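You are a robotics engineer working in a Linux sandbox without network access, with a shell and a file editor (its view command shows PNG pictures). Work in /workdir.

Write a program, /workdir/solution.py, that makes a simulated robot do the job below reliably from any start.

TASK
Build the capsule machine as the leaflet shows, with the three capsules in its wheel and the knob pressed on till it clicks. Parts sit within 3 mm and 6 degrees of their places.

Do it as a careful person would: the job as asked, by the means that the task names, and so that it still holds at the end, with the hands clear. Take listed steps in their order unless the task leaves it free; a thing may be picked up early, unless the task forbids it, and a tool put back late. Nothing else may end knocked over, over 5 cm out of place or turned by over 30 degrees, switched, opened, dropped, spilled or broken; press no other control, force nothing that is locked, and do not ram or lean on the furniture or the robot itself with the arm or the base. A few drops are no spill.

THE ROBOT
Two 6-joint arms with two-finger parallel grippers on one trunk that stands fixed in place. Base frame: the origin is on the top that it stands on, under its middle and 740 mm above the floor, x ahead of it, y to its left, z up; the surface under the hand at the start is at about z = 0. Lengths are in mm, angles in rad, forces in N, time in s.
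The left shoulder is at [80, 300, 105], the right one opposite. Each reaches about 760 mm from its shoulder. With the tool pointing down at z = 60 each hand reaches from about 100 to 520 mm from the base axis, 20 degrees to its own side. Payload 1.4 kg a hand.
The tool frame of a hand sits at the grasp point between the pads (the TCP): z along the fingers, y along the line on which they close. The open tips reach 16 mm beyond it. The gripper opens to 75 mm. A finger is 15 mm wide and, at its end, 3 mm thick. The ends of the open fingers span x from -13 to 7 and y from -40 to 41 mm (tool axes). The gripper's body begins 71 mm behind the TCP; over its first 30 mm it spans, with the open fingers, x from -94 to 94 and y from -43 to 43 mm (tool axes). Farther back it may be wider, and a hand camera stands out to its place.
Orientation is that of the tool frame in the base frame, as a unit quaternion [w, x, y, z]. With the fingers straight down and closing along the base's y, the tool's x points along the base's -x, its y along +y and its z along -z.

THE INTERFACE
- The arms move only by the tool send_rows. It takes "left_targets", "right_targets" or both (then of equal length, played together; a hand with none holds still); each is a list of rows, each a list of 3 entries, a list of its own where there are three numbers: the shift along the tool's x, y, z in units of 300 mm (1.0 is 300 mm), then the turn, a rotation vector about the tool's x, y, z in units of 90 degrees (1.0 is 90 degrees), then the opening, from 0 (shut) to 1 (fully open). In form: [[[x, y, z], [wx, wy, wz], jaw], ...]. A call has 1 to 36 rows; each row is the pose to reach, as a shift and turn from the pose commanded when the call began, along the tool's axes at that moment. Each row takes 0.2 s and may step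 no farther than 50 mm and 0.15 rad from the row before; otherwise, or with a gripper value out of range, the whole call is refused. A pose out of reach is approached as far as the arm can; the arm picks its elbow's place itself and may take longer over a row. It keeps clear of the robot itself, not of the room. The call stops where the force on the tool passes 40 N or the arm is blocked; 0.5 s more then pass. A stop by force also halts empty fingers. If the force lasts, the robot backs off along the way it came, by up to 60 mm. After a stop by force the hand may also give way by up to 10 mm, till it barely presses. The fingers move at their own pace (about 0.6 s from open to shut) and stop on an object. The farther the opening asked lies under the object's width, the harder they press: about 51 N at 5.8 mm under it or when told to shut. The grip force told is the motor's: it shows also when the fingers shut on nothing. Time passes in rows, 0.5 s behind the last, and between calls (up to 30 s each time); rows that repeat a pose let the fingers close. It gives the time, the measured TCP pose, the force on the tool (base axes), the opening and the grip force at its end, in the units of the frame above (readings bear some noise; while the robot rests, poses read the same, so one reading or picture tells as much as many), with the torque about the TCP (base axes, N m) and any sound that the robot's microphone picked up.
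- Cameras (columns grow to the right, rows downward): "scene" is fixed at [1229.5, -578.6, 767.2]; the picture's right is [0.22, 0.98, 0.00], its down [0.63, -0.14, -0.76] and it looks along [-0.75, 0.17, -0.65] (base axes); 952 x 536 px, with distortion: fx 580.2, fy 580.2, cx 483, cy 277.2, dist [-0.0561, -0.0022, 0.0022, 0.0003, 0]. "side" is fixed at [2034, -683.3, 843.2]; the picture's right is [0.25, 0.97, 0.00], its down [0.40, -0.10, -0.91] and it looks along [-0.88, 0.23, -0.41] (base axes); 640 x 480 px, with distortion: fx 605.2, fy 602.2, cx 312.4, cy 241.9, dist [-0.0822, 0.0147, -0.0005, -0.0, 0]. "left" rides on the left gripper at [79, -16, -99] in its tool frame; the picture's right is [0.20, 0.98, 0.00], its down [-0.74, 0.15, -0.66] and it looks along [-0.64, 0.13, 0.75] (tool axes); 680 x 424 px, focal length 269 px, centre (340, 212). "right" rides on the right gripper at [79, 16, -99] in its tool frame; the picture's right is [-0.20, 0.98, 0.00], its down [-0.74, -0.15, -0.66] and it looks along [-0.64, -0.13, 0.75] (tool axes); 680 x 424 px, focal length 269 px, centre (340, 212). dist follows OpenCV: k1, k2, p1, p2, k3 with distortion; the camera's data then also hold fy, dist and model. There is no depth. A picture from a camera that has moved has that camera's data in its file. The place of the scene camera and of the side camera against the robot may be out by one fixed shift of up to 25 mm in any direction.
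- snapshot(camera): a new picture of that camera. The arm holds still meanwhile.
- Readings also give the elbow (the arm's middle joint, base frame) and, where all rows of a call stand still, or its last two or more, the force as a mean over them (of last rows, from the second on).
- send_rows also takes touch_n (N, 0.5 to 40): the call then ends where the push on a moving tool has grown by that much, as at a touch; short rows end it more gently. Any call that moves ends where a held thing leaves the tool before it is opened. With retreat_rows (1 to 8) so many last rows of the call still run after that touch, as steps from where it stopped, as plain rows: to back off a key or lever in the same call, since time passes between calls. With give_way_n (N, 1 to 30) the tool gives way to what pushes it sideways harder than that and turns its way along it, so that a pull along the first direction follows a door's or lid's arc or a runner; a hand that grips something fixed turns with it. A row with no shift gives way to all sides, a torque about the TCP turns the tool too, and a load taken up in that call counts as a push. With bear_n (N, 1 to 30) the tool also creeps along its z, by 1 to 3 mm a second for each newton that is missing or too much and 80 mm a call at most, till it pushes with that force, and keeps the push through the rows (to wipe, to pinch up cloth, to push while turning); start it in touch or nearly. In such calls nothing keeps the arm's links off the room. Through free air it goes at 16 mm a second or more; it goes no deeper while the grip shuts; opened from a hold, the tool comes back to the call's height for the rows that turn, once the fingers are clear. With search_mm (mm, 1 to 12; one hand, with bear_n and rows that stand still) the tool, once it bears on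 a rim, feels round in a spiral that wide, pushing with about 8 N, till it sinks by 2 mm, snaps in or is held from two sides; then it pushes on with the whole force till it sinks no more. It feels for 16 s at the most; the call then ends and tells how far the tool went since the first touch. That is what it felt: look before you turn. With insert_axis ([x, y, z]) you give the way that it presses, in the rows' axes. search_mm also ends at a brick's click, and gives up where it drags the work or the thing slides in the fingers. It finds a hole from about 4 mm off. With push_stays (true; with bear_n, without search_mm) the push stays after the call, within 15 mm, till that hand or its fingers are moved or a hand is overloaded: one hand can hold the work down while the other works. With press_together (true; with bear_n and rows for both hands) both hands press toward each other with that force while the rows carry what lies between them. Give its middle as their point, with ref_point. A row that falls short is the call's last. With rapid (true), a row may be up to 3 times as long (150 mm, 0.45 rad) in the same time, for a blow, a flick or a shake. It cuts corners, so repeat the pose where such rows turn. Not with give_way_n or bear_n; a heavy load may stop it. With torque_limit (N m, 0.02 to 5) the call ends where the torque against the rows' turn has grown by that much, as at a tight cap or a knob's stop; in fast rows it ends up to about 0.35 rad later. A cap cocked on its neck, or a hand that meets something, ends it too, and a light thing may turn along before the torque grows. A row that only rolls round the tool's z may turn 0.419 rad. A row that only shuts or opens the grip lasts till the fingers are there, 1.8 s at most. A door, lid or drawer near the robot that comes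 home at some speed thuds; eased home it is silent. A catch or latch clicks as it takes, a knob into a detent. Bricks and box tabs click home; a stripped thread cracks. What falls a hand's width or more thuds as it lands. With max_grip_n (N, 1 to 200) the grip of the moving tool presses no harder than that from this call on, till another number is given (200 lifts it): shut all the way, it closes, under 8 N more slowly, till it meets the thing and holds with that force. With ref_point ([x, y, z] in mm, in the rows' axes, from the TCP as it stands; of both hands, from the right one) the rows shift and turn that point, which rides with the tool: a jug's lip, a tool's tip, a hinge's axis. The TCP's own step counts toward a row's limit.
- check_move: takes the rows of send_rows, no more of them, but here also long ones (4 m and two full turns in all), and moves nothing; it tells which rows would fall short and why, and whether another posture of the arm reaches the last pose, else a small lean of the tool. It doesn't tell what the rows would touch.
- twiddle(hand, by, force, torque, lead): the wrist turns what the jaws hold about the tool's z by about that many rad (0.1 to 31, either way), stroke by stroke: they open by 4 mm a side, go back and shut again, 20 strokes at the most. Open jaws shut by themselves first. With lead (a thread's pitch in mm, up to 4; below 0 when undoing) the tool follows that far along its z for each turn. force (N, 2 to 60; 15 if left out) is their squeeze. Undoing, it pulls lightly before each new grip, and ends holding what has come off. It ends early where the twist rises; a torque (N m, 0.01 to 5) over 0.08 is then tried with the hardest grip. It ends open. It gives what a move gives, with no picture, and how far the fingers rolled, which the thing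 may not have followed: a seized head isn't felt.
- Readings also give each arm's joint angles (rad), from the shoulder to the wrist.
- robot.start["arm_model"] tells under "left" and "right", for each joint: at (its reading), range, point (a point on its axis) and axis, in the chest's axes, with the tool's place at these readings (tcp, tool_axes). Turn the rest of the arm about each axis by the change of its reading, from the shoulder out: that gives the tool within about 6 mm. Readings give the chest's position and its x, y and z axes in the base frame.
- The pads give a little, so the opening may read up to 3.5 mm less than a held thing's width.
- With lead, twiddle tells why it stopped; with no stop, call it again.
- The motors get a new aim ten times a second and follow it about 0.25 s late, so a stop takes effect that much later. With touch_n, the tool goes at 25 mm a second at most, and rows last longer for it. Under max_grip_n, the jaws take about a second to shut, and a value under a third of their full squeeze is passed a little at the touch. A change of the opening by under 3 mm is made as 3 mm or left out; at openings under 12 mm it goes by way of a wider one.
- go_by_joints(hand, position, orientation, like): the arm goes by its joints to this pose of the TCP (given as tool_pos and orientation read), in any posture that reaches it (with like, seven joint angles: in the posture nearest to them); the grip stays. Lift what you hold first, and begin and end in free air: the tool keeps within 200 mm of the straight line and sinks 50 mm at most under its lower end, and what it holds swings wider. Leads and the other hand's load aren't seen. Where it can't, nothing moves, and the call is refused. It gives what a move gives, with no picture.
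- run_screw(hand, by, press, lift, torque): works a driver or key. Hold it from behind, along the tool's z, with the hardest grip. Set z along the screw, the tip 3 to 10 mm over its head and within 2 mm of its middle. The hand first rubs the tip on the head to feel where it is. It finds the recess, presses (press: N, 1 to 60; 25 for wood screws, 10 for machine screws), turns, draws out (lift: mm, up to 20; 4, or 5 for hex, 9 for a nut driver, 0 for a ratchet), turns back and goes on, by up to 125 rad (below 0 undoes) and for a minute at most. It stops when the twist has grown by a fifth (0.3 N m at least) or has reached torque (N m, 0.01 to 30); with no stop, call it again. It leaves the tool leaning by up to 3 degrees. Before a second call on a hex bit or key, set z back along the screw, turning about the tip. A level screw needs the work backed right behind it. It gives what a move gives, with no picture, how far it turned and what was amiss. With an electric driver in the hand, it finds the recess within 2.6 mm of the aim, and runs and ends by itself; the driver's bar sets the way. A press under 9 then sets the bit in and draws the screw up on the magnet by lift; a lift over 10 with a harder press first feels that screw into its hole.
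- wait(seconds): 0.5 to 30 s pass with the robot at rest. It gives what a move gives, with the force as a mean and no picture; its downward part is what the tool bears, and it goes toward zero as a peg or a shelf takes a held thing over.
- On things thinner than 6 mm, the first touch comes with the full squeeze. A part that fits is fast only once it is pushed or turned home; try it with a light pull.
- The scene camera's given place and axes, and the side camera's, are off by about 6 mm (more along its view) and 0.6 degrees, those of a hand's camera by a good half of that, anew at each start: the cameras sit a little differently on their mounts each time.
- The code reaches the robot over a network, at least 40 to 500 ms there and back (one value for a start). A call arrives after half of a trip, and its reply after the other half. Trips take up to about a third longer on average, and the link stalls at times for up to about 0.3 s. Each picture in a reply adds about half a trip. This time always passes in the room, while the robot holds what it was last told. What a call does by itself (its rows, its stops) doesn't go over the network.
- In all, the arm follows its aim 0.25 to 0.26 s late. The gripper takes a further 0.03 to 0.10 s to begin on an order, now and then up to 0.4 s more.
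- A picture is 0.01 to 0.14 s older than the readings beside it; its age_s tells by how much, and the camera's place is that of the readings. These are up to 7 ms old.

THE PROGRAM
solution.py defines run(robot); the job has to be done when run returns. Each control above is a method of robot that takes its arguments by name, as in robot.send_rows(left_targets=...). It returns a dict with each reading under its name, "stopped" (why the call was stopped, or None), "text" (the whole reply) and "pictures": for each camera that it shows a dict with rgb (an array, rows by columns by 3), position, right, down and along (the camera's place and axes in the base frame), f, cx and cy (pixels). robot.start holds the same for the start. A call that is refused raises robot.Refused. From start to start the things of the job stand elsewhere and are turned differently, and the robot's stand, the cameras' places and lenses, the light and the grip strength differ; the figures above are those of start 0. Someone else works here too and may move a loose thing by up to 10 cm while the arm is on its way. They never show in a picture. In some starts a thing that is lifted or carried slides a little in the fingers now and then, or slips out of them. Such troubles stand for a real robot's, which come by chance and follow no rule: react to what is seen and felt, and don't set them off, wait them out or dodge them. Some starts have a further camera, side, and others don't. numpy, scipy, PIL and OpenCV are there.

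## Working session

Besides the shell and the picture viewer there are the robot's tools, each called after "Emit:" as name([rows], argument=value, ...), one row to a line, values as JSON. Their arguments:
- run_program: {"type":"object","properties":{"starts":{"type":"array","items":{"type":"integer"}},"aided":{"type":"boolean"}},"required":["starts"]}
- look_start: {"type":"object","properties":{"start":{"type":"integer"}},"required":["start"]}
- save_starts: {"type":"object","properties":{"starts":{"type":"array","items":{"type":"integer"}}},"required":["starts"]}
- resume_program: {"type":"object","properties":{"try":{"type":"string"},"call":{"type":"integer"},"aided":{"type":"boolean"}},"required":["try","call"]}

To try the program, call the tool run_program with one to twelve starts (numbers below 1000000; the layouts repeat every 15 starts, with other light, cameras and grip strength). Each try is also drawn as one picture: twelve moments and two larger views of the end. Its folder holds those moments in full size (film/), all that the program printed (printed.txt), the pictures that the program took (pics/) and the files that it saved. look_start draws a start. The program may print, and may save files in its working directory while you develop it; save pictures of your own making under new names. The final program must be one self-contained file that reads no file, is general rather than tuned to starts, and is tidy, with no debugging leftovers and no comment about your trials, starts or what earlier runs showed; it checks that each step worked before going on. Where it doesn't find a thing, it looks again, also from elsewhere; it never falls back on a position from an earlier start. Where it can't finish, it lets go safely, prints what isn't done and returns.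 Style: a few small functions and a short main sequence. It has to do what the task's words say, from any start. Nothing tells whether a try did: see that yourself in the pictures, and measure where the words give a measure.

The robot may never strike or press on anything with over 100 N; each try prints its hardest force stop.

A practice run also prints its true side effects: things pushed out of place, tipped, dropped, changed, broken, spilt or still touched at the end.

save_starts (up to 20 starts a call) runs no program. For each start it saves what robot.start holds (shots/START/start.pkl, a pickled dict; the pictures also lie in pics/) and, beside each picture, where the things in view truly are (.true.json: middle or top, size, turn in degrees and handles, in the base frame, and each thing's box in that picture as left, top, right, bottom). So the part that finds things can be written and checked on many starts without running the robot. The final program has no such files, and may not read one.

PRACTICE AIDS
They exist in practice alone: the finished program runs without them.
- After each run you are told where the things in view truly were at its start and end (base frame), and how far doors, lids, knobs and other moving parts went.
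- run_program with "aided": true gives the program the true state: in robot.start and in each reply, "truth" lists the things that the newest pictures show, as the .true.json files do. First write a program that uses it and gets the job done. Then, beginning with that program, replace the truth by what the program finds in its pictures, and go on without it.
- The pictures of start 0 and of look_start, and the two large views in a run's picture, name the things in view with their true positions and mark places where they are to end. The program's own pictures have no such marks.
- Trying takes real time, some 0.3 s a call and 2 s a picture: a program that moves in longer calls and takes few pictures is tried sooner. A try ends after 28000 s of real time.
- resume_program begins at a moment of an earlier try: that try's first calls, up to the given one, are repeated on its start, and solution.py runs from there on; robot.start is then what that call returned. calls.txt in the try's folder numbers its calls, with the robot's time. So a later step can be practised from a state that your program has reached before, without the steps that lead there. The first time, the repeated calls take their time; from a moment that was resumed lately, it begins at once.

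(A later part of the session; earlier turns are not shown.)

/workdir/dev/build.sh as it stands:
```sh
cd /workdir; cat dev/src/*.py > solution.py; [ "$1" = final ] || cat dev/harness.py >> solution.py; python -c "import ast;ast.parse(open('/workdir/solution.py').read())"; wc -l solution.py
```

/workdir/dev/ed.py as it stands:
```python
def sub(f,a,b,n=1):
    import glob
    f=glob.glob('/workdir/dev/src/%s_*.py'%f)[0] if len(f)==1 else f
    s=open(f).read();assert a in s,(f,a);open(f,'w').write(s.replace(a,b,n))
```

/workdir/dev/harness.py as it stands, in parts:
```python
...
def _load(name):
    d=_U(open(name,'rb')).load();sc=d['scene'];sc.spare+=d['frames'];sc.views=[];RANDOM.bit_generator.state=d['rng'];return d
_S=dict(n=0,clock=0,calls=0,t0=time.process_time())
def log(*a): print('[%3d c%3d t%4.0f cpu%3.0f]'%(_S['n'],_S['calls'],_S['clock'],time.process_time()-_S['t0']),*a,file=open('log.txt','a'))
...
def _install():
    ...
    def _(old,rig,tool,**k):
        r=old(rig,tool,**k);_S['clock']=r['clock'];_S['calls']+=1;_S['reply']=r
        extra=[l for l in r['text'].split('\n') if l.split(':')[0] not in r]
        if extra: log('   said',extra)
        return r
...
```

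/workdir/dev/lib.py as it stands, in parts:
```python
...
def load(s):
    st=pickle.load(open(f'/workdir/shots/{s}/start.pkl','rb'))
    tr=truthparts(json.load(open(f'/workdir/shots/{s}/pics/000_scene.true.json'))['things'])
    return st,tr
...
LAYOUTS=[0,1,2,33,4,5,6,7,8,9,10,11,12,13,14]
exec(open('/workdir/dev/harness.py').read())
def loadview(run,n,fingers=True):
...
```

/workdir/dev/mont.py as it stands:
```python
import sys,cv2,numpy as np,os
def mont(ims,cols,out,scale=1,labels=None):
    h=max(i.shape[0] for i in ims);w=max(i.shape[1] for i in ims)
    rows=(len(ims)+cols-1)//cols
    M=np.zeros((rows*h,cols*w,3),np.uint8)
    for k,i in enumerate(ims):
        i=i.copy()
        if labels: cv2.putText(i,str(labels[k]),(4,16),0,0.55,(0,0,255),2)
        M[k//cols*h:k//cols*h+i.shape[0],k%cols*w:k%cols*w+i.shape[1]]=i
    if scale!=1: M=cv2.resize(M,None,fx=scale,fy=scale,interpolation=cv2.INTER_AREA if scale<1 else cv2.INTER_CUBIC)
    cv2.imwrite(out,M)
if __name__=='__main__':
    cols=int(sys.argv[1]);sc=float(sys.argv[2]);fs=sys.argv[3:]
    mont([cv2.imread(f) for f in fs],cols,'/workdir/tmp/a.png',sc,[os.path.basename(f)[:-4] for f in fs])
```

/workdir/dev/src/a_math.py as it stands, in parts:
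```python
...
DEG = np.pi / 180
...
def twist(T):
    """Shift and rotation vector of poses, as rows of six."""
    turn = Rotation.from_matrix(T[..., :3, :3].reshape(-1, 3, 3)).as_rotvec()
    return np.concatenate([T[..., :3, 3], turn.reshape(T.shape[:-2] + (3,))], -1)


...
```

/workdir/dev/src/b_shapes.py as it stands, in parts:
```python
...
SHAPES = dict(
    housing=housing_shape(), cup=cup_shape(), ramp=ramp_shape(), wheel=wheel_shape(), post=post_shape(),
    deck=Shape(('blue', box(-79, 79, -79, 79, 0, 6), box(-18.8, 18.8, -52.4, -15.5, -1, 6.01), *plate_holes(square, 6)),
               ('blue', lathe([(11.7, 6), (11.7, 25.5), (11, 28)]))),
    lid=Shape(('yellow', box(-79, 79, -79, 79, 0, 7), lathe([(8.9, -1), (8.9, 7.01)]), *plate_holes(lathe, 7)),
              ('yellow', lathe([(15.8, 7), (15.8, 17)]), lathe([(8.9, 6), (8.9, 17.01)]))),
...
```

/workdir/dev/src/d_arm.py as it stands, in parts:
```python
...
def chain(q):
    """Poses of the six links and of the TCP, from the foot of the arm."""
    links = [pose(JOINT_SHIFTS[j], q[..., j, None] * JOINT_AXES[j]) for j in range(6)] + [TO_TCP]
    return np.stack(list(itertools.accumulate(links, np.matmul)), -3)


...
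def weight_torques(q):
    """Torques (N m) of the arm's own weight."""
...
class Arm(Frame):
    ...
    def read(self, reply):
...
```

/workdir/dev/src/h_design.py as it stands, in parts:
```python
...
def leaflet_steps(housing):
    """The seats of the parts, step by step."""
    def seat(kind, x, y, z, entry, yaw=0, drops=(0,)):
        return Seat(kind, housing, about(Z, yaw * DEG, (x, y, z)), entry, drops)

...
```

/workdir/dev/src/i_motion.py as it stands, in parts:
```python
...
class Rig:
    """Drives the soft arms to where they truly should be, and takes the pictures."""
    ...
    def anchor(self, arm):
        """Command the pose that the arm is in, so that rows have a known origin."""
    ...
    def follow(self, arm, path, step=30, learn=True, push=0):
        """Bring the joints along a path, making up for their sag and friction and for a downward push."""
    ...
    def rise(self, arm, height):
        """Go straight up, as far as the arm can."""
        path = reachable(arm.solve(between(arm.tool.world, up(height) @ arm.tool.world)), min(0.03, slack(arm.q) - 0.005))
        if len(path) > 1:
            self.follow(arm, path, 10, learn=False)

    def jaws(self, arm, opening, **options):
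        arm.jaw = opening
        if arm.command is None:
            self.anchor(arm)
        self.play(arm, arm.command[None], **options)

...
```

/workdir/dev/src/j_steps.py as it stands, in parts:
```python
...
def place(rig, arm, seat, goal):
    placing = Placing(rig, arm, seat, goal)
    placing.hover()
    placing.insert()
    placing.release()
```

View /workdir/tmp/a.png

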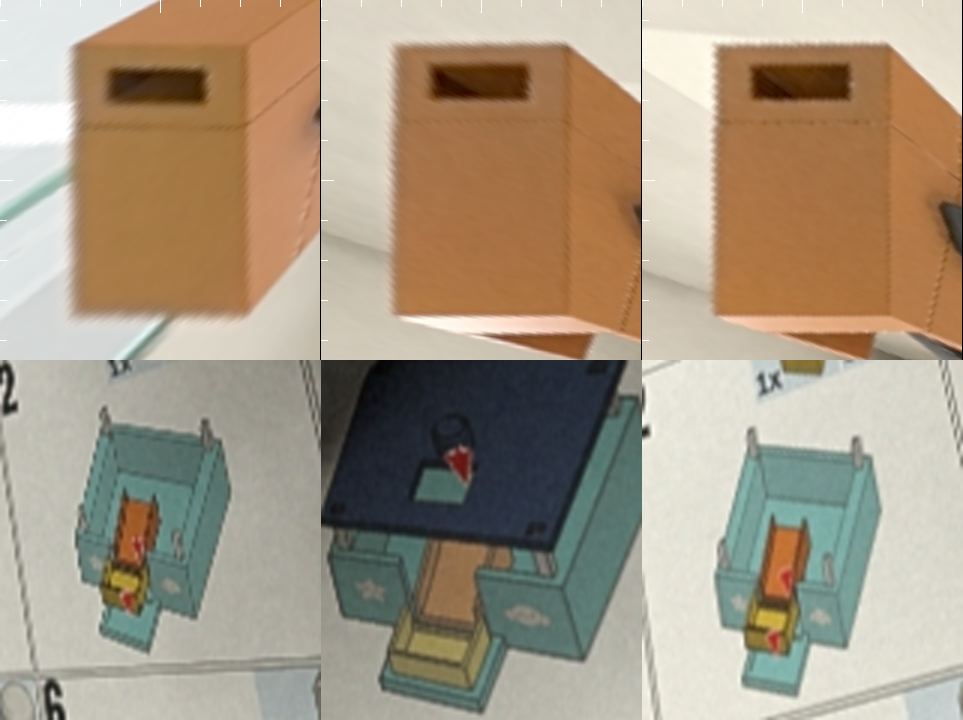

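```bash
cd /workdir; cat > dev/t12.py <<'E'
exec(open('/workdir/dev/lib.py').read())
for run in sys.argv[1:]:
    R=[];last=None
    for f in sorted(glob.glob('/workdir/runs/%s/v*.pkl'%run)):
        a=_load(f)['scene'].arms['right']
        if a.command is None or (last is not None and np.allclose(last,a.command)): continue
        last=a.command;R.append([(a.command-a.q)/DEG,a.way,weight_torques(a.q),a.sag/DEG,a.band/DEG,np.full(6,a.held is not None)])
    R=np.array(R);print(run,len(R),'sag',R[-1,3],'band',R[-1,4])
    for j in range(6):
        d,w,t=R[:,0,j],R[:,1,j],R[:,2,j];s=''
        for k in (1,-1):
            if (w==k).any(): s+='  way%+d n%2d '%(k,(w==k).sum())+str(np.quantile(d[w==k],[.1,.3,.5,.7,.9]))
        print('  j',j,'tau %.1f..%.1f'%tuple(np.quantile(t,[.1,.9])),s)
E
python dev/t12.py 010_start0 010_start6; grep "move r" runs/010_start0/log.txt | sed -n 8,48p | sed 's/ cpu *[0-9]*//; s/  */ /g' | cut -c1-130
```

```text
010_start0 37 sag [ 0.66  0.8  -4.56  7.27  3.05  0.35] band [0.07 0.05 0.88 1.16 1.21 0.41]
  j 0 tau 0.0..0.0   way+1 n17 [-0.31  0.08  0.23  0.36  0.76]  way-1 n20 [-0.27 -0.08  0.31  0.41  0.7 ]
  j 1 tau 4.4..9.9   way+1 n20 [1.01 1.53 2.38 3.18 4.51]  way-1 n17 [-1.41 -0.22  0.76  1.06  2.15]
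  j 2 tau 4.5..4.8   way+1 n18 [-6.18 -4.72 -3.84 -3.26  0.72]  way-1 n19 [-7.55 -6.4  -1.34 -0.87 -0.49]
  j 3 tau -0.0..0.6   way+1 n19 [0.67 4.37 6.54 6.8  7.4 ]  way-1 n18 [-0.95 -0.35  4.95  5.41  5.85]
  j 4 tau -0.2..0.1   way+1 n20 [-1.19  0.76  0.92  1.44  2.74]  way-1 n17 [-1.76 -0.3  -0.01  0.96  1.75]
  j 5 tau -0.0..0.0   way+1 n17 [-0.22  0.52  0.65  0.78  0.91]  way-1 n20 [-0.86 -0.56 -0.35 -0.17  0.04]
010_start6 101 sag [-0.03 -0.49 -0.58 -0.02  0.07 -0.02] band [0.26 0.19 0.76 0.8  0.46 0.48]
  j 0 tau 0.0..0.0   way+1 n51 [-0.21  0.03  0.13  0.26  0.48]  way-1 n50 [-0.55 -0.46 -0.33 -0.22 -0.11]
  j 1 tau 5.7..9.3   way+1 n64 [0.52 0.61 0.77 0.93 1.21]  way-1 n37 [-1.88 -1.59 -1.34 -1.3  -0.58]
  j 2 tau 4.5..4.9   way+1 n56 [0.22 0.46 0.8  1.2  1.39]  way-1 n45 [-1.65 -1.52 -1.36 -1.08 -0.87]
  j 3 tau 0.0..0.5   way+1 n55 [0.38 0.59 0.69 0.76 1.  ]  way-1 n46 [-2.07 -1.89 -1.12 -0.92 -0.74]
  j 4 tau -0.0..0.0   way+1 n58 [0.36 0.42 0.46 0.52 0.59]  way-1 n43 [-0.77 -0.58 -0.5  -0.4  -0.26]
  j 5 tau -0.0..-0.0   way+1 n48 [0.1  0.22 0.3  0.42 0.63]  way-1 n53 [-0.65 -0.53 -0.47 -0.41 -0.35]
[ 14 c 41 t 185] move r 135 to [ 329. -596. 251.] miss [ 1. -0.5 -3.8] [-0.1 0.3 0.4 -0.3 -0.3 0.3] F [ 2. -2. 0.] open 75.0
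[ 16 c 46 t 200] move r 577 to [454. -66. 56.] miss [1.5 0.2 1. ] [-0. -0.4 0.4 -0.6 0.2 -0. ] F [-3. -2. -0.] open 75.0
[ 17 c 48 t 202] move r 21 to [449. -63. 42.] miss [-2.2 -2.7 -1. ] [-0.1 -0. 0.3 0.5 0.2 -0.2] F [5. 3. 0.] open 75.0
[ 17 c 49 t 204] move r 4 to [450. -63. 42.] miss [0.4 0.3 1.5] [-0.1 -0.4 0.4 -0.4 -0.1 0.1] F [2. 1. 0.] open 75.0
[ 17 c 50 t 205] move r 2 to [450. -63. 42.] miss [ 0.1 -0.7 1.1] [-0.1 -0.2 0.1 0. 0. -0.2] F [-2. -1. 1.] open 75.0
[ 18 c 52 t 208] move r 5 to [449. -66. 38.] miss [-1.9 -1.5 -0.6] [ 0.1 -0. 0.2 0.4 0.4 -0.2] F [3. 3. 1.] open 75.0
[ 18 c 53 t 209] move r 3 to [449. -66. 38.] miss [ 0.6 -0.8 -1.7] [-0.1 -0.1 0.6 -0.7 0.2 0.5] F [ 0. -0. -2.] open 75.0
[ 18 c 54 t 210] move r 2 to [449. -66. 38.] miss [-1.2 1.6 -0.1] [ 0. -0. 0.1 -0. -0.6 -0.1] F [-3. -3. -1.] open 75.0
[ 18 c 55 t 211] move r 2 to [449. -66. 38.] miss [-1.1 0.3 -0.1] [ 0. 0.1 -0.2 0.4 -0.2 -0.1] F [-4. -3. -1.] open 75.0
[ 19 c 57 t 214] move r 9 to [449. -67. 29.] miss [ 1.6 -0.9 -1. ] [-0.1 0.7 -0.9 0.6 0.4 -0.1] F [5. 4. 0.] open 75.0
[ 19 c 58 t 215] move r 2 to [449. -67. 29.] miss [ 1.2 1.2 -0.4] [ 0.1 0.1 -0.1 -0.3 0.1 0.1] F [6. 3. 1.] open 75.0
[ 19 c 59 t 216] move r 2 to [449. -67. 29.] miss [-1.2 -1.5 -0.7] [-0.2 0. 0.2 0.3 -0.3 -0. ] F [3. 3. 0.] open 75.0
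[ 19 c 60 t 217] move r 2 to [449. -67. 29.] miss [ 0.9 -0.1 2.1] [-0. -0.1 -0.3 0.2 0.1 -0. ] F [ 1. 1. -1.] open 75.0
[ 20 c 62 t 219] move r 3 to [448. -67. 29.] miss [3.7 1.9 2.4] [-0. -0.3 -0.1 -0.8 0.1 0.1] F [4. 4. 1.] open 75.0
[ 20 c 63 t 221] move r 5 to [448. -67. 29.] miss [-4.2 -2.5 -3.6] [-0. -0.2 1.1 0. -0.2 0.1] F [-2. -1. 0.] open 75.0
[ 20 c 64 t 222] move r 6 to [448. -67. 29.] miss [-0.5 -0.8 1.1] [-0. 0. -0.3 0.5 0. -0. ] F [-5. -2. -0.] open 75.0
[ 20 c 65 t 224] move r 2 to [448. -67. 29.] miss [-0.5 -0.3 -3.3] [ 0.1 0.1 0.5 -0.5 0.2 0.1] F [ 0. -0. 0.] open 75.0
[ 20 c 69 t 234] move r 40 to [449. -67. 111.] miss [11.5 2.5 1.8] [-0.5 -0.1 -0.2 -2.5 0.2 -0.1] F [-5. -4. -3.] open 0.0
[ 22 c 74 t 244] move r 59 to [453. -73. 56.] miss [1.4 2.9 1.5] [-0. -4.3 6.9 -6.6 -0.7 -0.6] F [ 3. 2. -0.] open 72.9
[ 23 c 76 t 247] move r 14 to [452. -73. 42.] miss [ 3.8 2.9 -6.1] [ 0. -1.7 4.2 -5.1 -0.2 -0.2] F [-4. -3. -2.] open 72.9
[ 23 c 77 t 249] move r 8 to [452. -73. 42.] miss [ 2.4 1.6 -6.6] [ 0. -1.3 3.7 -4.3 0. 0.3] F [-5. -3. -2.] open 72.9
[ 23 c 78 t 250] move r 7 to [452. -73. 42.] miss [ 2.3 0.8 -8.5] [ 0. -0.1 2.1 -2.7 0.2 0.1] F [-4. -2. -1.] open 72.9
[ 23 c 79 t 251] move r 9 to [452. -73. 42.] miss [ 1.8 1.1 -2.8] [ 0. -0.1 0.8 -1.3 0. 0. ] F [-3. -3. -1.] open 72.9
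[ 24 c 81 t 254] move r 3 to [452. -73. 38.] miss [ 0.2 1.6 -1. ] [ 0.2 0.3 -0.2 -0.1 0.1 0.1] F [-1. -0. 2.] open 72.9
[ 24 c 82 t 255] move r 2 to [452. -73. 38.] miss [-5. -3.5 -3. ] [-0.1 0.2 0.5 0.9 -0.2 -0.1] F [ 2. 1. -1.] open 72.9
[ 24 c 83 t 257] move r 7 to [452. -73. 38.] miss [3.9 3.9 5.5] [ 0.2 -0.9 0.3 -1.4 0.1 0. ] F [ 0. -0. -2.] open 72.9
[ 24 c 84 t 258] move r 8 to [452. -73. 38.] miss [1.8 0.9 1.4] [-0.1 0.4 -1. 0.4 -0.2 0. ] F [-5. -2. -0.] open 72.9
[ 25 c 86 t 261] move r 10 to [452. -73. 29.] miss [-0.9 -0.8 -1.7] [0. 0.1 0.2 0. 0.2 0. ] F [4. 2. 0.] open 72.9
[ 25 c 87 t 262] move r 2 to [451. -73. 29.] miss [1.8 1.4 3.4] [ 0. -0.6 0.2 -0.6 0. 0. ] F [ 1. 0. -1.] open 72.9
[ 25 c 88 t 264] move r 4 to [451. -73. 29.] miss [ 0.1 0.7 -1.1] [ 0. 0.7 -1. 0.8 -0.1 0. ] F [-4. -2. -1.] open 72.9
[ 25 c 89 t 265] move r 1 to [451. -73. 29.] miss [-1.1 -0.8 -3.4] [ 0. 0.1 0.6 -0.3 0.1 0.1] F [4. 2. 0.] open 72.9
[ 26 c 91 t 267] move r 5 to [451. -73. 29.] miss [-0.8 -0.4 -0.3] [-0. -0.2 0.4 -0.1 -0.1 -0.2] F [ 1. 0. -2.] open 72.9
[ 26 c 93 t 272] move r 45 to [451. -71. 79.] miss [-3.1 -1.4 1. ] [ 0. -1.2 1.8 -0.7 -0.1 -0.1] F [-4. -3. -2.] open 53.4
[ 27 c 95 t 279] move r 149 to [ 434. -218. 59.] miss [ 2.8 0.7 -4.1] [-0.5 1.1 -0.6 -0.1 -1.3 -0.4] F [3. 1. 1.] open 53.4
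[ 29 c100 t 289] move r 7 to [ 436. -217. 46.] miss [ 3.5 -0.1 0.2] [-0.5 0.7 -1.1 0.4 -0.8 -0.4] F [-5. -2. -0.] open 53.4
[ 29 c101 t 290] move r 3 to [ 436. -217. 46.] miss [ 0.5 -1. -1.7] [-0.2 0.6 -0.4 0.3 0.1 0.3] F [ 4. 1. -1.] open 53.4
[ 29 c102 t 292] move r 2 to [ 436. -217. 46.] miss [ 0.5 -0. 0.2] [-0.1 -0.1 0.1 -0.2 -0. 0.2] F [ 3. 0. -0.] open 53.4
[ 31 c105 t 295] move r 4 to [ 436. -216. 45.] miss [-0.6 0.7 -0.2] [ 0.1 -0.2 0.3 -0.2 0. 0. ] F [-2. -0. -1.] open 53.4
[ 31 c106 t 296] move r 1 to [ 436. -216. 45.] miss [-0.4 -0.3 0.6] [-0.1 -0.2 0.1 0. -0.1 -0.2] F [-3. -0. -1.] open 53.4
[ 31 c107 t 297] move r 1 to [ 436. -216. 45.] miss [-0.2 0.3 1.6] [ 0.2 -0.2 -0.1 0.2 0.3 -0. ] F [-3. -1. -0.] open 53.4
[ 31 c108 t 298] move r 2 to [ 436. -216. 45.] miss [ 0.7 -0.1 -0.9] [-0. 0.2 -0.1 -0.1 -0. 0.1] F [-1. 1. 1.] open 53.4
```

```bash
cd /workdir; sed -n 64,76p runs/010_start0/calls.txt | cut -c1-330; cat > dev/t13.py <<'E'
exec(open('/workdir/dev/lib.py').read())
for n in range(16,30):
    a=_load('/workdir/runs/010_start0/v%03d.pkl'%n)['scene'].arms['right']
    print(n,'q',(a.q/DEG).round(1),'cmd-q',((a.command-a.q)/DEG).round(1),a.way,(twist(inv(chain(a.q)[6])@chain(a.command)[6])*[1,1,1,57,57,57]).round(1))
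E
python dev/t13.py
```

```text
64 222.5 s send_rows
65 223.6 s send_rows
66 225.8 s send_rows
67 230.1 s send_rows
68 231.2 s go_by_joints
69 234.2 s send_rows
70 237.1 s send_rows
71 237.5 s snapshot
72 238.4 s snapshot
73 241.1 s send_rows
74 244.3 s send_rows
75 244.7 s snapshot
76 246.9 s send_rows
16 q [-39.8  13.1  63.9  79.2  36.6  89.7] cmd-q [ 0.2 -1.5  0.9  0.8  1.1  0.4] [ 1. -1.  1.  1.  1.  1.] [-6.  -5.9 -5.5  0.  -1.   0.2]
17 q [ 32.5  46.5  53.   71.   -5.3 -56.2] cmd-q [ 0.2  1.3 -0.5 -0.2 -0.7 -0.7] [ 1.  1. -1. -1. -1. -1.] [-3.2  0.8  8.9 -0.9 -0.3 -0.9]
18 q [ 33.1  45.2  58.5  67.8  -7.2 -56.4] cmd-q [ 0.4  1.7 -1.   1.   0.9 -0.4] [ 1.  1. -1.  1.  1. -1.] [ 2.1  1.5  8.  -0.9  1.6 -0.5]
19 q [ 33.3  44.2  61.4  65.5  -7.3 -55.9] cmd-q [ 0.2  1.5 -1.3  0.7  1.   0.7] [ 1.  1. -1.  1.  1.  1.] [ 1.6 -0.7  5.7 -0.3  1.3  0.6]
20 q [ 33.3  43.5  64.1  62.6  -6.9 -55.7] cmd-q [ 0.4 -1.7 -0.7 -0.9  0.7 -0.4] [ 1. -1. -1. -1.  1. -1.] [ -8.8  -8.4 -15.5   3.   -1.3  -1.1]
21 q [ 32.7  47.   39.2  81.6  -6.5 -55.9] cmd-q [ 0.4  1.5 -1.1  3.2  0.5  0.6] [-1.  1. -1.  1.  1.  1.] [ 5.5 10.6  5.7 -2.7  2.4  0.6]
22 q [ 32.7  47.   39.2  81.6  -6.5 -55.9] cmd-q [ 0.4  1.5 -1.1  3.2  0.5  0.6] [-1.  1. -1.  1.  1.  1.] [ 5.5 10.6  5.7 -2.7  2.4  0.6]
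23 q [ 32.1  39.4  65.   62.3  -7.7 -57.1] cmd-q [-0.1  2.7 -7.1  6.4 -0.   0. ] [-1. -1.  1. -1. -1. -1.] [-2.1 -1.7 -9.8 -1.7  1.1  0.4]
24 q [ 32.1  42.7  63.3  63.6  -7.  -55.6] cmd-q [-0.1  4.7 -7.4  7.3 -0.2 -0.3] [-1.  1. -1.  1. -1. -1.] [ 3.1  3.7  3.7 -3.9  2.4  0.4]
25 q [ 32.1  43.2  62.7  64.   -7.2 -55.6] cmd-q [-0.1  4.5 -6.5  6.5 -0.1  0.6] [-1.  1. -1.  1. -1.  1.] [ 4.4  4.5  5.5 -3.7  2.5  1.3]
26 q [ 32.2  43.   66.2  61.2  -7.  -55.5] cmd-q [ 0.1  1.4 -5.1  5.5  0.7  0.5] [ 1. -1.  1. -1.  1.  1.] [  0.2   0.3 -12.   -1.1   1.6   0.7]
27 q [ 32.3  41.7  55.7  72.   -7.3 -55.9] cmd-q [ 0.1  5.5 -8.7  7.4 -0.1 -0.1] [ 1.  1. -1.  1. -1. -1.] [ 1.3  2.1  4.7 -3.5  2.3  0.3]
28 q [ 12.1  23.4  90.6  50.8  -6.2 -27.1] cmd-q [ 0.3  0.8 -4.5  5.6  2.2  0.9] [-1. -1.  1. -1.  1.  1.] [ -0.4  -2.2 -14.9   1.    2.6   0.7]
29 q [ 12.1  23.4  90.6  50.8  -6.2 -27.1] cmd-q [ 0.3  0.8 -4.5  5.6  2.2  0.9] [-1. -1.  1. -1.  1.  1.] [ -0.4  -2.2 -14.9   1.    2.6   0.7]
```

```bash
cd /workdir; grep -h said runs/010*/log.txt | cut -c1-250 | sort -k6 | uniq -f5 | head; grep -l "fell short\|out of reach\|short" runs/00*/printed.txt | head -3; python - <<'E'
import pickle
st=pickle.load(open('/workdir/shots/0/start.pkl','rb'));print(list(st));print([j['range'] for j in st['arm_model']['right']['joints']] if 'joints' in st['arm_model']['right'] else st['arm_model']['right'])
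E
grep -h -i -m6 "short\|reach" runs/00[2-7]*/printed.txt | cut -c1-300 | head -12
```

```text
runs/003_start9/printed.txt
['stopped', 'text', 'clock', 'left_tool_pos', 'left_orientation', 'left_ft_force', 'left_wrist_torque', 'left_opening', 'left_finger_force', 'left_joint angles', 'left_elbow', 'right_tool_pos', 'right_orientation', 'right_ft_force', 'right_wrist_torque', 'right_opening', 'right_finger_force', 'right_joint angles', 'right_elbow', 'chest position', 'chest axes', 'pictures', 'arm_model']
{'at': [-1.31231, -0.06597, 0.0, 1.85755, 1.32104, 1.55579, -1.29189], 'range': [[-2.58309, 3.01942], [-1.53589, 2.05949], [0.0, 0.0], [0.03491, 3.05433], [-1.53589, 1.53589], [0.03491, 3.10669], [-2.05949, 2.05949]], 'point': [[60.0, -300.0, -40.9], [65.1, -319.3, 0.0], [65.1, -319.3, 0.0], [60.7, -302.5, 263.4], [125.2, -546.3, 268.3], [135.8, -586.6, 195.5], [126.5, -549.3, 159.1]], 'axis': [[0.0, 0.0, 1.0], [0.9668, 0.2556, 0.0], [0.0, 0.0, 0.0], [0.9668, 0.2556, 0.0], [0.9668, 0.2556, 0.0], [-0.2555, 0.9664, -0.0289], [0.0218, -0.0241, -0.9995]], 'slides': [False, False, False, False, False, False, False], 'tcp': [85.3, -551.5, 27.2], 'tool_axes': [[-0.9996, 0.02, -0.0223], [0.0205, 0.9995, -0.0236], [0.0218, -0.0241, -0.9995]]}
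{'stopped': None, 'text': 'right hand would fall short: row 1, 2 (row 1: joint 4 at its end (1 is at the shoulder); short by 5.0 mm and 0.0 rad; no clear posture reaches the last pose from here)', 'right hand would fall short': 'row 1, 2 (row 1: joint 4 at its end (1 is at the shoulder); short by 5.
right hand out of reach, approached as far as the arm can: row 1 (row 1: joint 4 at its end (1 is at the shoulder); short by 4.0 mm and 0.0 rad)
chest axes: [[1.0, 0.0, 0.0], [0.0, 1.0, 0.0], [0.0, 0.0, 1.0]] ['stopped', 'text', 'clock', 'left_tool_pos', 'left_orientation', 'left_ft_force', 'left_wrist_torque', 'left_opening', 'left_finger_force', 'left_joint angles', 'left_elbow', 'right_tool_pos', 'right_orientation', 'right_ft_force', 'ri
```

```bash
cd /workdir; python - <<'E'
exec(open('/workdir/dev/ed.py').read())
f='/workdir/dev/harness.py'
sub(f,"if l.split(':')[0] not in r]","if not l.startswith(('left_','right_','chest ','clock'))]")
E
cat > dev/hooks.py <<'E'
def dev_run(robot):
    rig=Rig(robot);arm=rig.scene.arms['right']
    for b in rig.scene.bodies: b.found=False
    def go(q): rig.follow(arm,np.linspace(arm.q,np.array(q)*DEG,30),learn=False);log('   cmd',(arm.command/DEG).round(1),'q',(arm.q/DEG).round(1))
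    go([-20,0,70,60,0,0])
    for j,end in ((3,90),(2,5),(4,90),(5,120),(3,-90)):
        base=arm.command.copy();Q=np.tile(base,(34,1));Q[:,j]=np.linspace(end*DEG-np.sign(end*DEG-base[j])*.3,end*DEG,34)
        m=twist(inv(chain(base)[6])@chain(Q)[:,6])/np.repeat([300,np.pi/2],3)
        r=robot.check_move(right_targets=[[x[:3].tolist(),x[3:].tolist(),1] for x in m]);log(j,(Q[[0,1,-1],j]/DEG).round(2),r['text'][:300])
    go([30,10,70,60,0,-56]);go([32,35,55,72,-7,-56])
    for k in range(2):
        go([32.7,47,39,84,-6.5,-56]);go([32,35,55,72,-7,-56])
        rig.anchor(arm);log('anchored',((arm.command-arm.q)/DEG).round(1))
    for k in range(2):
        go([32.7,47,25,70,-6.5,-56]);go([32,35,55,72,-7,-56])
E
bash dev/build.sh
```

```text
1668 solution.py
```

Emit:
run_program(starts=[0])

```text
start 0: the program ran to its end; ended at 49 s after 20 calls; force stops 0; side effects: none; picture: runs/011_start0/film.png
truly, at the start (base frame, mm): machine housing middle [387.0, -268.0, 54.0], turned 128.0 degrees; capsule ramp middle [225.0, 69.0, 20.0], turned 54.0 degrees; catch cup middle [462.0, -70.0, 14.0], turned 179.0 degrees; deck plate middle [480.0, -472.0, 14.0], turned 147.0 degrees; dosing wheel middle [656.0, -582.0, 59.0], turned -69.0 degrees; prize capsule middle [792.0, -395.0, 15.0], turned -92.0 degrees; prize capsule middle [710.0, -485.0, 15.0], turned -36.0 degrees; prize capsule middle [793.0, -553.0, 15.0], turned 169.0 degrees; grooved post middle [133.0, -150.0, 47.0], turned 100.0 degrees; window pane middle [337.0, -57.0, 52.0], turned 134.0 degrees; grooved post middle [141.0, 37.0, 47.0], turned 122.0 degrees; window pane middle [301.0, -92.0, 52.0], turned 134.0 degrees; grooved post middle [62.0, -103.0, 47.0],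 turned 127.0 degrees; window pane middle [266.0, -127.0, 52.0], turned 134.0 degrees; grooved post middle [216.0, -16.0, 47.0], turned 140.0 degrees; window pane middle [230.0, -161.0, 52.0], turned 134.0 degrees
truly, at the end (base frame, mm): machine housing middle [387.0, -268.0, 54.0], turned 128.0 degrees; capsule ramp middle [225.0, 69.0, 20.0], turned 54.0 degrees; catch cup middle [462.0, -70.0, 14.0], turned 179.0 degrees; deck plate middle [506.0, -454.0, 14.0], turned 142.0 degrees; dosing wheel middle [656.0, -582.0, 59.0], turned -69.0 degrees; prize capsule middle [792.0, -395.0, 15.0], turned -92.0 degrees; prize capsule middle [710.0, -485.0, 15.0], turned -36.0 degrees; prize capsule middle [793.0, -553.0, 15.0], turned 169.0 degrees; grooved post middle [133.0, -150.0, 47.0], turned 100.0 degrees; window pane middle [337.0, -57.0, 52.0], turned 134.0 degrees; grooved post middle [141.0, 37.0, 47.0], turned 122.0 degrees; window pane middle [301.0, -92.0, 52.0], turned 134.0 degrees; grooved post middle [62.0, -103.0, 47.0], turned 127.0 degrees; window pane middle [266.0, -127.0, 52.0], turned 134.0 degrees; grooved post middle [216.0, -16.0, 47.0], turned 140.0 degrees; window pane middle [230.0, -161.0, 52.0], turned 134.0 degrees
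```

```bash
cd /workdir; cat runs/011_start0/log.txt | sed 's/ cpu *[0-9]*//; s/  */ /g' | grep -v "move r" | cut -c1-420
```

```text
[ 0 c 2 t 5] said ["right joints allow a turn about the tool's z of: [2.793, -1.396]"]
[ 0 c 3 t 9] said ["right joints allow a turn about the tool's z of: [2.094, -2.094]"]
[ 0 c 3 t 9] cmd [-19.7 0.8 69.1 59.1 0.6 0.6] q [-19.9 0.1 69.8 60.1 1.2 0.1]
[ 0 c 3 t 9] 3 [72.81 73.33 90. ] right hand would fall short: row 33, 34 (row 33: joint 4 at its end (1 is at the shoulder); short by 3.0 mm and 0.017 rad; no clear posture reaches the last pose from here; it does with the tool turned by [0.105, -0.227, 0.07] rad about the base axes)
[ 0 c 3 t 9] 2 [22.19 21.67 5. ] every row is in reach
[ 0 c 3 t 9] 4 [72.81 73.33 90. ] right hand would fall short: row 34 (row 34: joint 5 at its end (1 is at the shoulder); short by 4.0 mm and 0.035 rad; no clear posture reaches the last pose from here; it does with the tool turned by [-0.157, 0.052, -0.209] rad about the base axes)
[ 0 c 3 t 9] 5 [102.81 103.33 120. ] every row is in reach
[ 0 c 3 t 9] 3 [-72.81 -73.33 -90. ] right hand would fall short: row 33, 34 (row 33: joint 4 at its end (1 is at the shoulder); short by 4.0 mm and 0.017 rad; no clear posture reaches the last pose from here; it does with the tool turned by [0.227, 0.122, 0.07] rad about the base axes)
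[ 0 c 4 t 16] said ["right joints allow a turn about the tool's z of: [3.142, -1.047]"]
[ 0 c 4 t 16] cmd [ 30.3 11. 70.9 59.1 -0.6 -56.6] q [ 29.9 10.2 70.7 59. -0.1 -56.1]
[ 0 c 5 t 20] said ["right joints allow a turn about the tool's z of: [3.142, -1.047]"]
[ 0 c 5 t 20] cmd [ 32.3 36.4 54.1 72.9 -7.6 -55.4] q [ 32.1 35.2 54.8 72.2 -6.9 -55.7]
[ 0 c 6 t 23] said ["right joints allow a turn about the tool's z of: [0.175, -1.047]"]
[ 0 c 6 t 23] cmd [ 33. 48.5 38.1 84.9 -5.9 -56.6] q [ 32.8 48. 37.2 81.7 -6.4 -56.5]
[ 0 c 7 t 26] said ["right joints allow a turn about the tool's z of: [3.142, -1.047]"]
[ 0 c 7 t 26] cmd [ 31.7 33.6 55.9 71.1 -7.6 -55.4] q [ 32.1 35.5 55. 71.9 -6.9 -55.9]
[ 0 c 8 t 28] anchored [ 0. 0.1 -0.3 0.3 0. 0. ]
[ 0 c 9 t 31] said ["right joints allow a turn about the tool's z of: [0.175, -1.047]"]
[ 0 c 9 t 31] cmd [ 33. 48.5 38.1 84.9 -5.9 -56.6] q [ 32.7 47.7 38. 81.6 -6.3 -56.2]
[ 0 c 10 t 34] said ["right joints allow a turn about the tool's z of: [3.142, -1.047]"]
[ 0 c 10 t 34] cmd [ 31.7 33.6 55.9 71.1 -7.6 -55.4] q [ 31.9 35.2 55.7 71.7 -7. -55.9]
[ 0 c 11 t 35] anchored [-0.1 0.1 -0.4 0.4 0. 0. ]
[ 0 c 12 t 39] said ["right joints allow a turn about the tool's z of: [0.0, -1.047]"]
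[ 0 c 12 t 39] cmd [ 33. 48.5 24.1 69.1 -5.9 -56.6] q [ 32.9 47.2 25.1 69.4 -6.3 -56.5]
[ 0 c 13 t 42] said ["right joints allow a turn about the tool's z of: [3.142, -1.047]"]
[ 0 c 13 t 42] cmd [ 31.7 33.6 55.9 72.9 -7.6 -55.4] q [ 32. 35.2 55.3 72.7 -7. -55.5]
[ 0 c 14 t 46] said ["right joints allow a turn about the tool's z of: [0.0, -1.047]"]
[ 0 c 14 t 46] cmd [ 33. 48.5 24.1 69.1 -5.9 -56.6] q [ 33.1 48.6 24.9 69.6 -6.3 -56.6]
[ 0 c 15 t 49] said ["right joints allow a turn about the tool's z of: [3.142, -1.047]"]
[ 0 c 15 t 49] cmd [ 31.7 33.6 55.9 72.9 -7.6 -55.4] q [ 32. 35.4 55. 72.9 -7. -55.6]
[ 0 c 15 t 49] END rss 100
```

```bash
cd /workdir; sed -i "s/('left_','right_','chest ','clock')/('left_','right_','chest ','clock','right joints allow','left joints allow')/" dev/harness.py
cat > dev/hooks.py <<'E'
def dev_run(robot):
    rig=Rig(robot);arm=rig.scene.arms['right']
    for b in rig.scene.bodies: b.found=False
    def go(q): rig.follow(arm,np.linspace(arm.q,np.array(q)*DEG,30),learn=False);log('   cmd',(arm.command/DEG).round(1),'cmd-q',((arm.command-arm.q)/DEG).round(1),_S['reply']['right_ft_force'])
    go([-20,0,70,60,0,0])
    for k in (76,80,83,86): go([-20,0,70,k,0,0])
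    go([-20,0,70,60,0,0])
    go([30,10,70,60,0,-56]);go([32,35,55,72,-7,-56])
    for k in (78,81,84,86): go([32.7,40,39,k,-6.5,-56])
    go([32,35,55,72,-7,-56])
    go([32.7,47,39,84,-6.5,-56]);rig.jaws(arm,0);log('jaws',((arm.command-arm.q)/DEG).round(1));go([32,35,55,72,-7,-56])
    go([32.7,47,39,84,-6.5,-56]);rig.jaws(arm,73);log('jaws',((arm.command-arm.q)/DEG).round(1));go([32,35,55,72,-7,-56])
    go([32.7,47,39,84,-6.5,-56]);rig.rise(rig.scene.arms['left'],40);log('left',((arm.command-arm.q)/DEG).round(1));go([32,35,55,72,-7,-56])
    go([-20,0,70,60,0,0])
E
bash dev/build.sh
```

```text
1668 solution.py
```

Emit:
run_program(starts=[0])

```text
start 0: the program ran to its end; ended at 68 s after 27 calls; force stops 0; side effects: none; picture: runs/012_start0/film.png
truly, at the start (base frame, mm): machine housing middle [387.0, -268.0, 54.0], turned 128.0 degrees; capsule ramp middle [225.0, 69.0, 20.0], turned 54.0 degrees; catch cup middle [462.0, -70.0, 14.0], turned 179.0 degrees; deck plate middle [480.0, -472.0, 14.0], turned 147.0 degrees; dosing wheel middle [656.0, -582.0, 59.0], turned -69.0 degrees; prize capsule middle [792.0, -395.0, 15.0], turned -92.0 degrees; prize capsule middle [710.0, -485.0, 15.0], turned -36.0 degrees; prize capsule middle [793.0, -553.0, 15.0], turned 169.0 degrees; grooved post middle [133.0, -150.0, 47.0], turned 100.0 degrees; window pane middle [337.0, -57.0, 52.0], turned 134.0 degrees; grooved post middle [141.0, 37.0, 47.0], turned 122.0 degrees; window pane middle [301.0, -92.0, 52.0], turned 134.0 degrees; grooved post middle [62.0, -103.0, 47.0], turned 127.0 degrees; window pane middle [266.0, -127.0, 52.0], turned 134.0 degrees; grooved post middle [216.0, -16.0, 47.0], turned 140.0 degrees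; window pane middle [230.0, -161.0, 52.0], turned 134.0 degrees
truly, at the end (base frame, mm): machine housing middle [387.0, -268.0, 54.0], turned 128.0 degrees; capsule ramp middle [225.0, 69.0, 20.0], turned 54.0 degrees; catch cup middle [462.0, -70.0, 14.0], turned 179.0 degrees; deck plate middle [506.0, -454.0, 14.0], turned 142.0 degrees; dosing wheel middle [656.0, -582.0, 59.0], turned -69.0 degrees; prize capsule middle [792.0, -395.0, 15.0], turned -92.0 degrees; prize capsule middle [710.0, -485.0, 15.0], turned -36.0 degrees; prize capsule middle [793.0, -553.0, 15.0], turned 169.0 degrees; grooved post middle [133.0, -150.0, 47.0], turned 100.0 degrees; window pane middle [337.0, -57.0, 52.0], turned 134.0 degrees; grooved post middle [141.0, 37.0, 47.0], turned 122.0 degrees; window pane middle [301.0, -92.0, 52.0], turned 134.0 degrees; grooved post middle [62.0, -103.0, 47.0], turned 127.0 degrees; window pane middle [266.0, -127.0, 52.0], turned 134.0 degrees; grooved post middle [216.0, -16.0, 47.0], turned 140.0 degrees; window pane middle [230.0, -161.0, 52.0], turned 134.0 degrees
```

```bash
cd /workdir; cat runs/012_start0/log.txt | sed 's/ cpu *[0-9]*//; s/  */ /g' | grep -v "move r" | cut -c1-420
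```

```text
[ 0 c 3 t 9] cmd [-19.7 0.8 69.1 59.1 0.6 0.6] cmd-q [ 0.2 0.7 -0.7 -1. -0.6 0.5] [-2.3, 0.9, -4.2]
[ 0 c 4 t 11] cmd [-20.3 -0.8 70.9 76.9 -0.6 -0.6] cmd-q [-0. -0.6 -0.2 2.1 -0.7 -0.4] [1.8, -0.6, 3.6]
[ 0 c 5 t 12] cmd [-19.7 0.7 69.1 80.9 -0.6 0.6] cmd-q [ 0.3 1. -1.6 1.7 -0.4 0.8] [-2.2, 0.6, -3.5]
[ 0 c 6 t 14] cmd [-19.7 0.7 69.1 83.9 0.6 0.6] cmd-q [ 0.3 0.8 -1.2 1.3 0.8 0.6] [-2.4, 0.9, -4.0]
[ 0 c 7 t 15] cmd [-19.7 0.7 69.1 86.9 0.6 0.6] cmd-q [ 0.4 0.6 -0.8 1.3 0.6 0.6] [-1.2, 0.7, -2.0]
[ 0 c 8 t 17] cmd [-19.7 -0.8 70.9 59.1 0.6 0.6] cmd-q [ 0.1 -1.2 0.8 -1.8 0.4 0.4] [2.2, -1.3, 3.0]
[ 0 c 9 t 22] cmd [ 30.3 11. 69.1 59.1 -0.6 -56.6] cmd-q [ 0.2 0.9 -0.3 0.1 -0.5 -0.8] [-1.3, -0.9, -0.8]
[ 0 c 10 t 25] cmd [ 32.3 36.4 54.1 72.9 -7.6 -56.6] cmd-q [ 0.1 1.3 -1. 0.7 -0.8 -0.6] [-2.9, -1.1, -1.3]
[ 0 c 11 t 27] cmd [ 33. 41.4 38.1 78.9 -5.9 -55.4] cmd-q [ 0.2 1.7 -1.3 1.2 0.6 0.6] [-4.8, -3.1, -2.9]
[ 0 c 12 t 29] cmd [ 32.4 41.4 38.1 81.9 -7.2 -56.6] cmd-q [ 0.1 1. -0.1 0.5 -0.5 -0.6] [-5.2, -2.3, -1.8]
[ 0 c 13 t 30] cmd [ 33. 38.6 39.9 84.9 -5.9 -55.4] cmd-q [-0.1 -1.5 -0.2 3. 0.6 0.6] [2.3, 1.5, 0.3]
[ 0 c 14 t 32] cmd [ 32.4 38.6 38.1 86.9 -7.2 -56.6] cmd-q [-0.2 -1.4 -1.2 4.9 -0.6 -0.6] [-0.1, 0.2, -1.7]
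[ 0 c 15 t 35] cmd [ 31.7 33.6 55.9 71.1 -7.6 -55.4] cmd-q [-0.3 -1.5 0.4 -0.4 -0.7 0.5] [5.0, 2.7, 2.1]
[ 0 c 16 t 38] cmd [ 33. 48.5 38.1 84.9 -5.9 -56.6] cmd-q [ 0.3 2.1 -2.2 3.3 0.6 -0.3] [-5.3, -3.4, -2.0]
[ 0 c 17 t 40] jaws [ 0.2 0.9 -0.1 3.2 0.6 -0.2]
[ 0 c 18 t 43] cmd [ 31.7 33.6 55.9 71.1 -7.6 -55.4] cmd-q [-0.3 -1.7 0.6 -0.7 -0.7 0.6] [4.8, 2.1, 2.6]
[ 0 c 19 t 46] cmd [ 33. 48.5 38.1 84.9 -5.9 -56.6] cmd-q [ 0.3 1.9 -1.9 3.3 0.7 -0.3] [-5.7, -3.7, -3.4]
[ 0 c 20 t 48] jaws [ 0.1 0.7 -0.6 3.3 0.6 -0.3]
[ 0 c 21 t 51] cmd [ 31.7 33.6 55.9 71.1 -7.6 -55.4] cmd-q [-0.1 -1.8 0.7 -0.7 -0.6 0.6] [5.4, 2.5, 2.3]
[ 0 c 22 t 54] cmd [ 33. 48.5 38.1 84.9 -5.9 -56.6] cmd-q [ 0.3 1.6 -1.4 3.3 0.6 -0.4] [-5.5, -3.3, -2.8]
[ 0 c 24 t 57] move l 34 to [397. 294. 141.] miss [ 0.2 -0. 0.4] [ 0. -0.2 0.1 -0.2 0. 0. ] F [-4. 0. -2.] open 75.0
[ 0 c 24 t 57] left [ 0.3 1.6 -1.4 3.3 0.6 -0.4]
[ 0 c 25 t 60] cmd [ 31.7 33.6 55.9 71.1 -7.6 -55.4] cmd-q [-0.3 -1.5 0.3 -0.7 -0.7 0.6] [4.0, 3.3, 2.0]
[ 0 c 27 t 68] cmd [-20.3 -0.8 70.9 59.1 0.6 0.6] cmd-q [-0.1 -1.2 0.9 -1. 0.8 0.8] [1.9, -0.9, 2.8]
[ 0 c 27 t 68] END rss 99
```

```bash
cd /workdir; cat >> dev/harness.py <<'E'
def _resume(robot,name):
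    d=_load('/workdir/runs/%s.pkl'%name);_S.update(d.get('S',{}));rig=Rig.__new__(Rig);rig.robot,rig.scene=robot,d['scene'];_S['reply']=robot.start
    for b in rig.scene.bodies:
        if b.kind in SHAPES: b.shape=SHAPES[b.kind]
    steps=leaflet_steps(rig.scene.housing)
    for b in rig.scene.bodies:
        if b.seat: b.seat=min([s for st in steps for s in st if s.kind==b.kind],key=lambda s:norm(s.place[:2,3]-b.seat.place[:2,3]))
    return rig,steps
E
cat > dev/hooks.py <<'E'
def dev_run(robot):
    rig,_=_resume(robot,'010_start0/v020');arm=rig.scene.arms['right'];arm.read(robot.start);arm.command=None;arm.jaw=0
    def st(t): log(t,'cmd',(arm.command/DEG).round(1),'cmd-q',((arm.command-arm.q)/DEG).round(1),_S['reply']['right_ft_force'])
    def go(q): rig.follow(arm,np.linspace(arm.q,np.array(q)*DEG,30),learn=False);st('go')
    log((arm.q/DEG).round(1));rig.anchor(arm);st('anchor');rig.rise(arm,40);st('rise');rig.jaws(arm,73);st('jaws')
    go([32,35,55,72,-7,-56]);go([32,40,60,62,-7,-56]);rig.anchor(arm);st('anchor');go([32,35,55,72,-7,-56])
    for q5 in (-100,-56,-20,0,30,60,100):
        go([10,10,70,70,0,q5]);go([10,10,70,86,0,q5])
    for q4 in (-40,-15,15,40):
        go([10,10,70,70,q4,0]);go([10,10,70,86,q4,0])
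E
bash dev/build.sh
```

```text
1676 solution.py
```

Emit:
resume_program(try="010_start0", call=67)

```text
start 0: the program ran to its end; ended at 305 s after 30 calls; force stops 0; side effects: none; picture: runs/013_start0/film.png
truly, at the start (base frame, mm): machine housing middle [387.0, -268.0, 54.0], turned 128.0 degrees; capsule ramp middle [225.0, 69.0, 20.0], turned 54.0 degrees; catch cup middle [462.0, -70.0, 14.0], turned 179.0 degrees; deck plate middle [480.0, -472.0, 14.0], turned 147.0 degrees; dosing wheel middle [656.0, -582.0, 59.0], turned -69.0 degrees; prize capsule middle [792.0, -395.0, 15.0], turned -92.0 degrees; prize capsule middle [710.0, -485.0, 15.0], turned -36.0 degrees; prize capsule middle [793.0, -553.0, 15.0], turned 169.0 degrees; grooved post middle [133.0, -150.0, 47.0], turned 100.0 degrees; window pane middle [337.0, -57.0, 52.0], turned 134.0 degrees; grooved post middle [141.0, 37.0, 47.0], turned 122.0 degrees; window pane middle [301.0, -92.0, 52.0], turned 134.0 degrees; grooved post middle [62.0, -103.0, 47.0], turned 127.0 degrees; window pane middle [266.0, -127.0, 52.0], turned 134.0 degrees; grooved post middle [216.0, -16.0, 47.0], turned 140.0 degrees; window pane middle [230.0, -161.0, 52.0], turned 134.0 degrees
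truly, at the end (base frame, mm): machine housing middle [387.0, -268.0, 54.0], turned 128.0 degrees; capsule ramp middle [225.0, 69.0, 20.0], turned 54.0 degrees; catch cup middle [464.0, -76.0, 14.0], turned 178.0 degrees; deck plate middle [499.0, -464.0, 14.0], turned 142.0 degrees; dosing wheel middle [656.0, -582.0, 59.0], turned -69.0 degrees; prize capsule middle [792.0, -395.0, 15.0], turned -92.0 degrees; prize capsule middle [710.0, -485.0, 15.0], turned -36.0 degrees; prize capsule middle [793.0, -553.0, 15.0], turned 169.0 degrees; grooved post middle [133.0, -150.0, 47.0], turned 100.0 degrees; window pane middle [337.0, -57.0, 52.0], turned 134.0 degrees; grooved post middle [141.0, 37.0, 47.0], turned 122.0 degrees; window pane middle [301.0, -92.0, 52.0], turned 134.0 degrees; grooved post middle [62.0, -103.0, 47.0], turned 127.0 degrees; window pane middle [266.0, -127.0, 52.0], turned 134.0 degrees; grooved post middle [216.0, -16.0, 47.0], turned 140.0 degrees; window pane middle [230.0, -161.0, 52.0], turned 134.0 degrees
```

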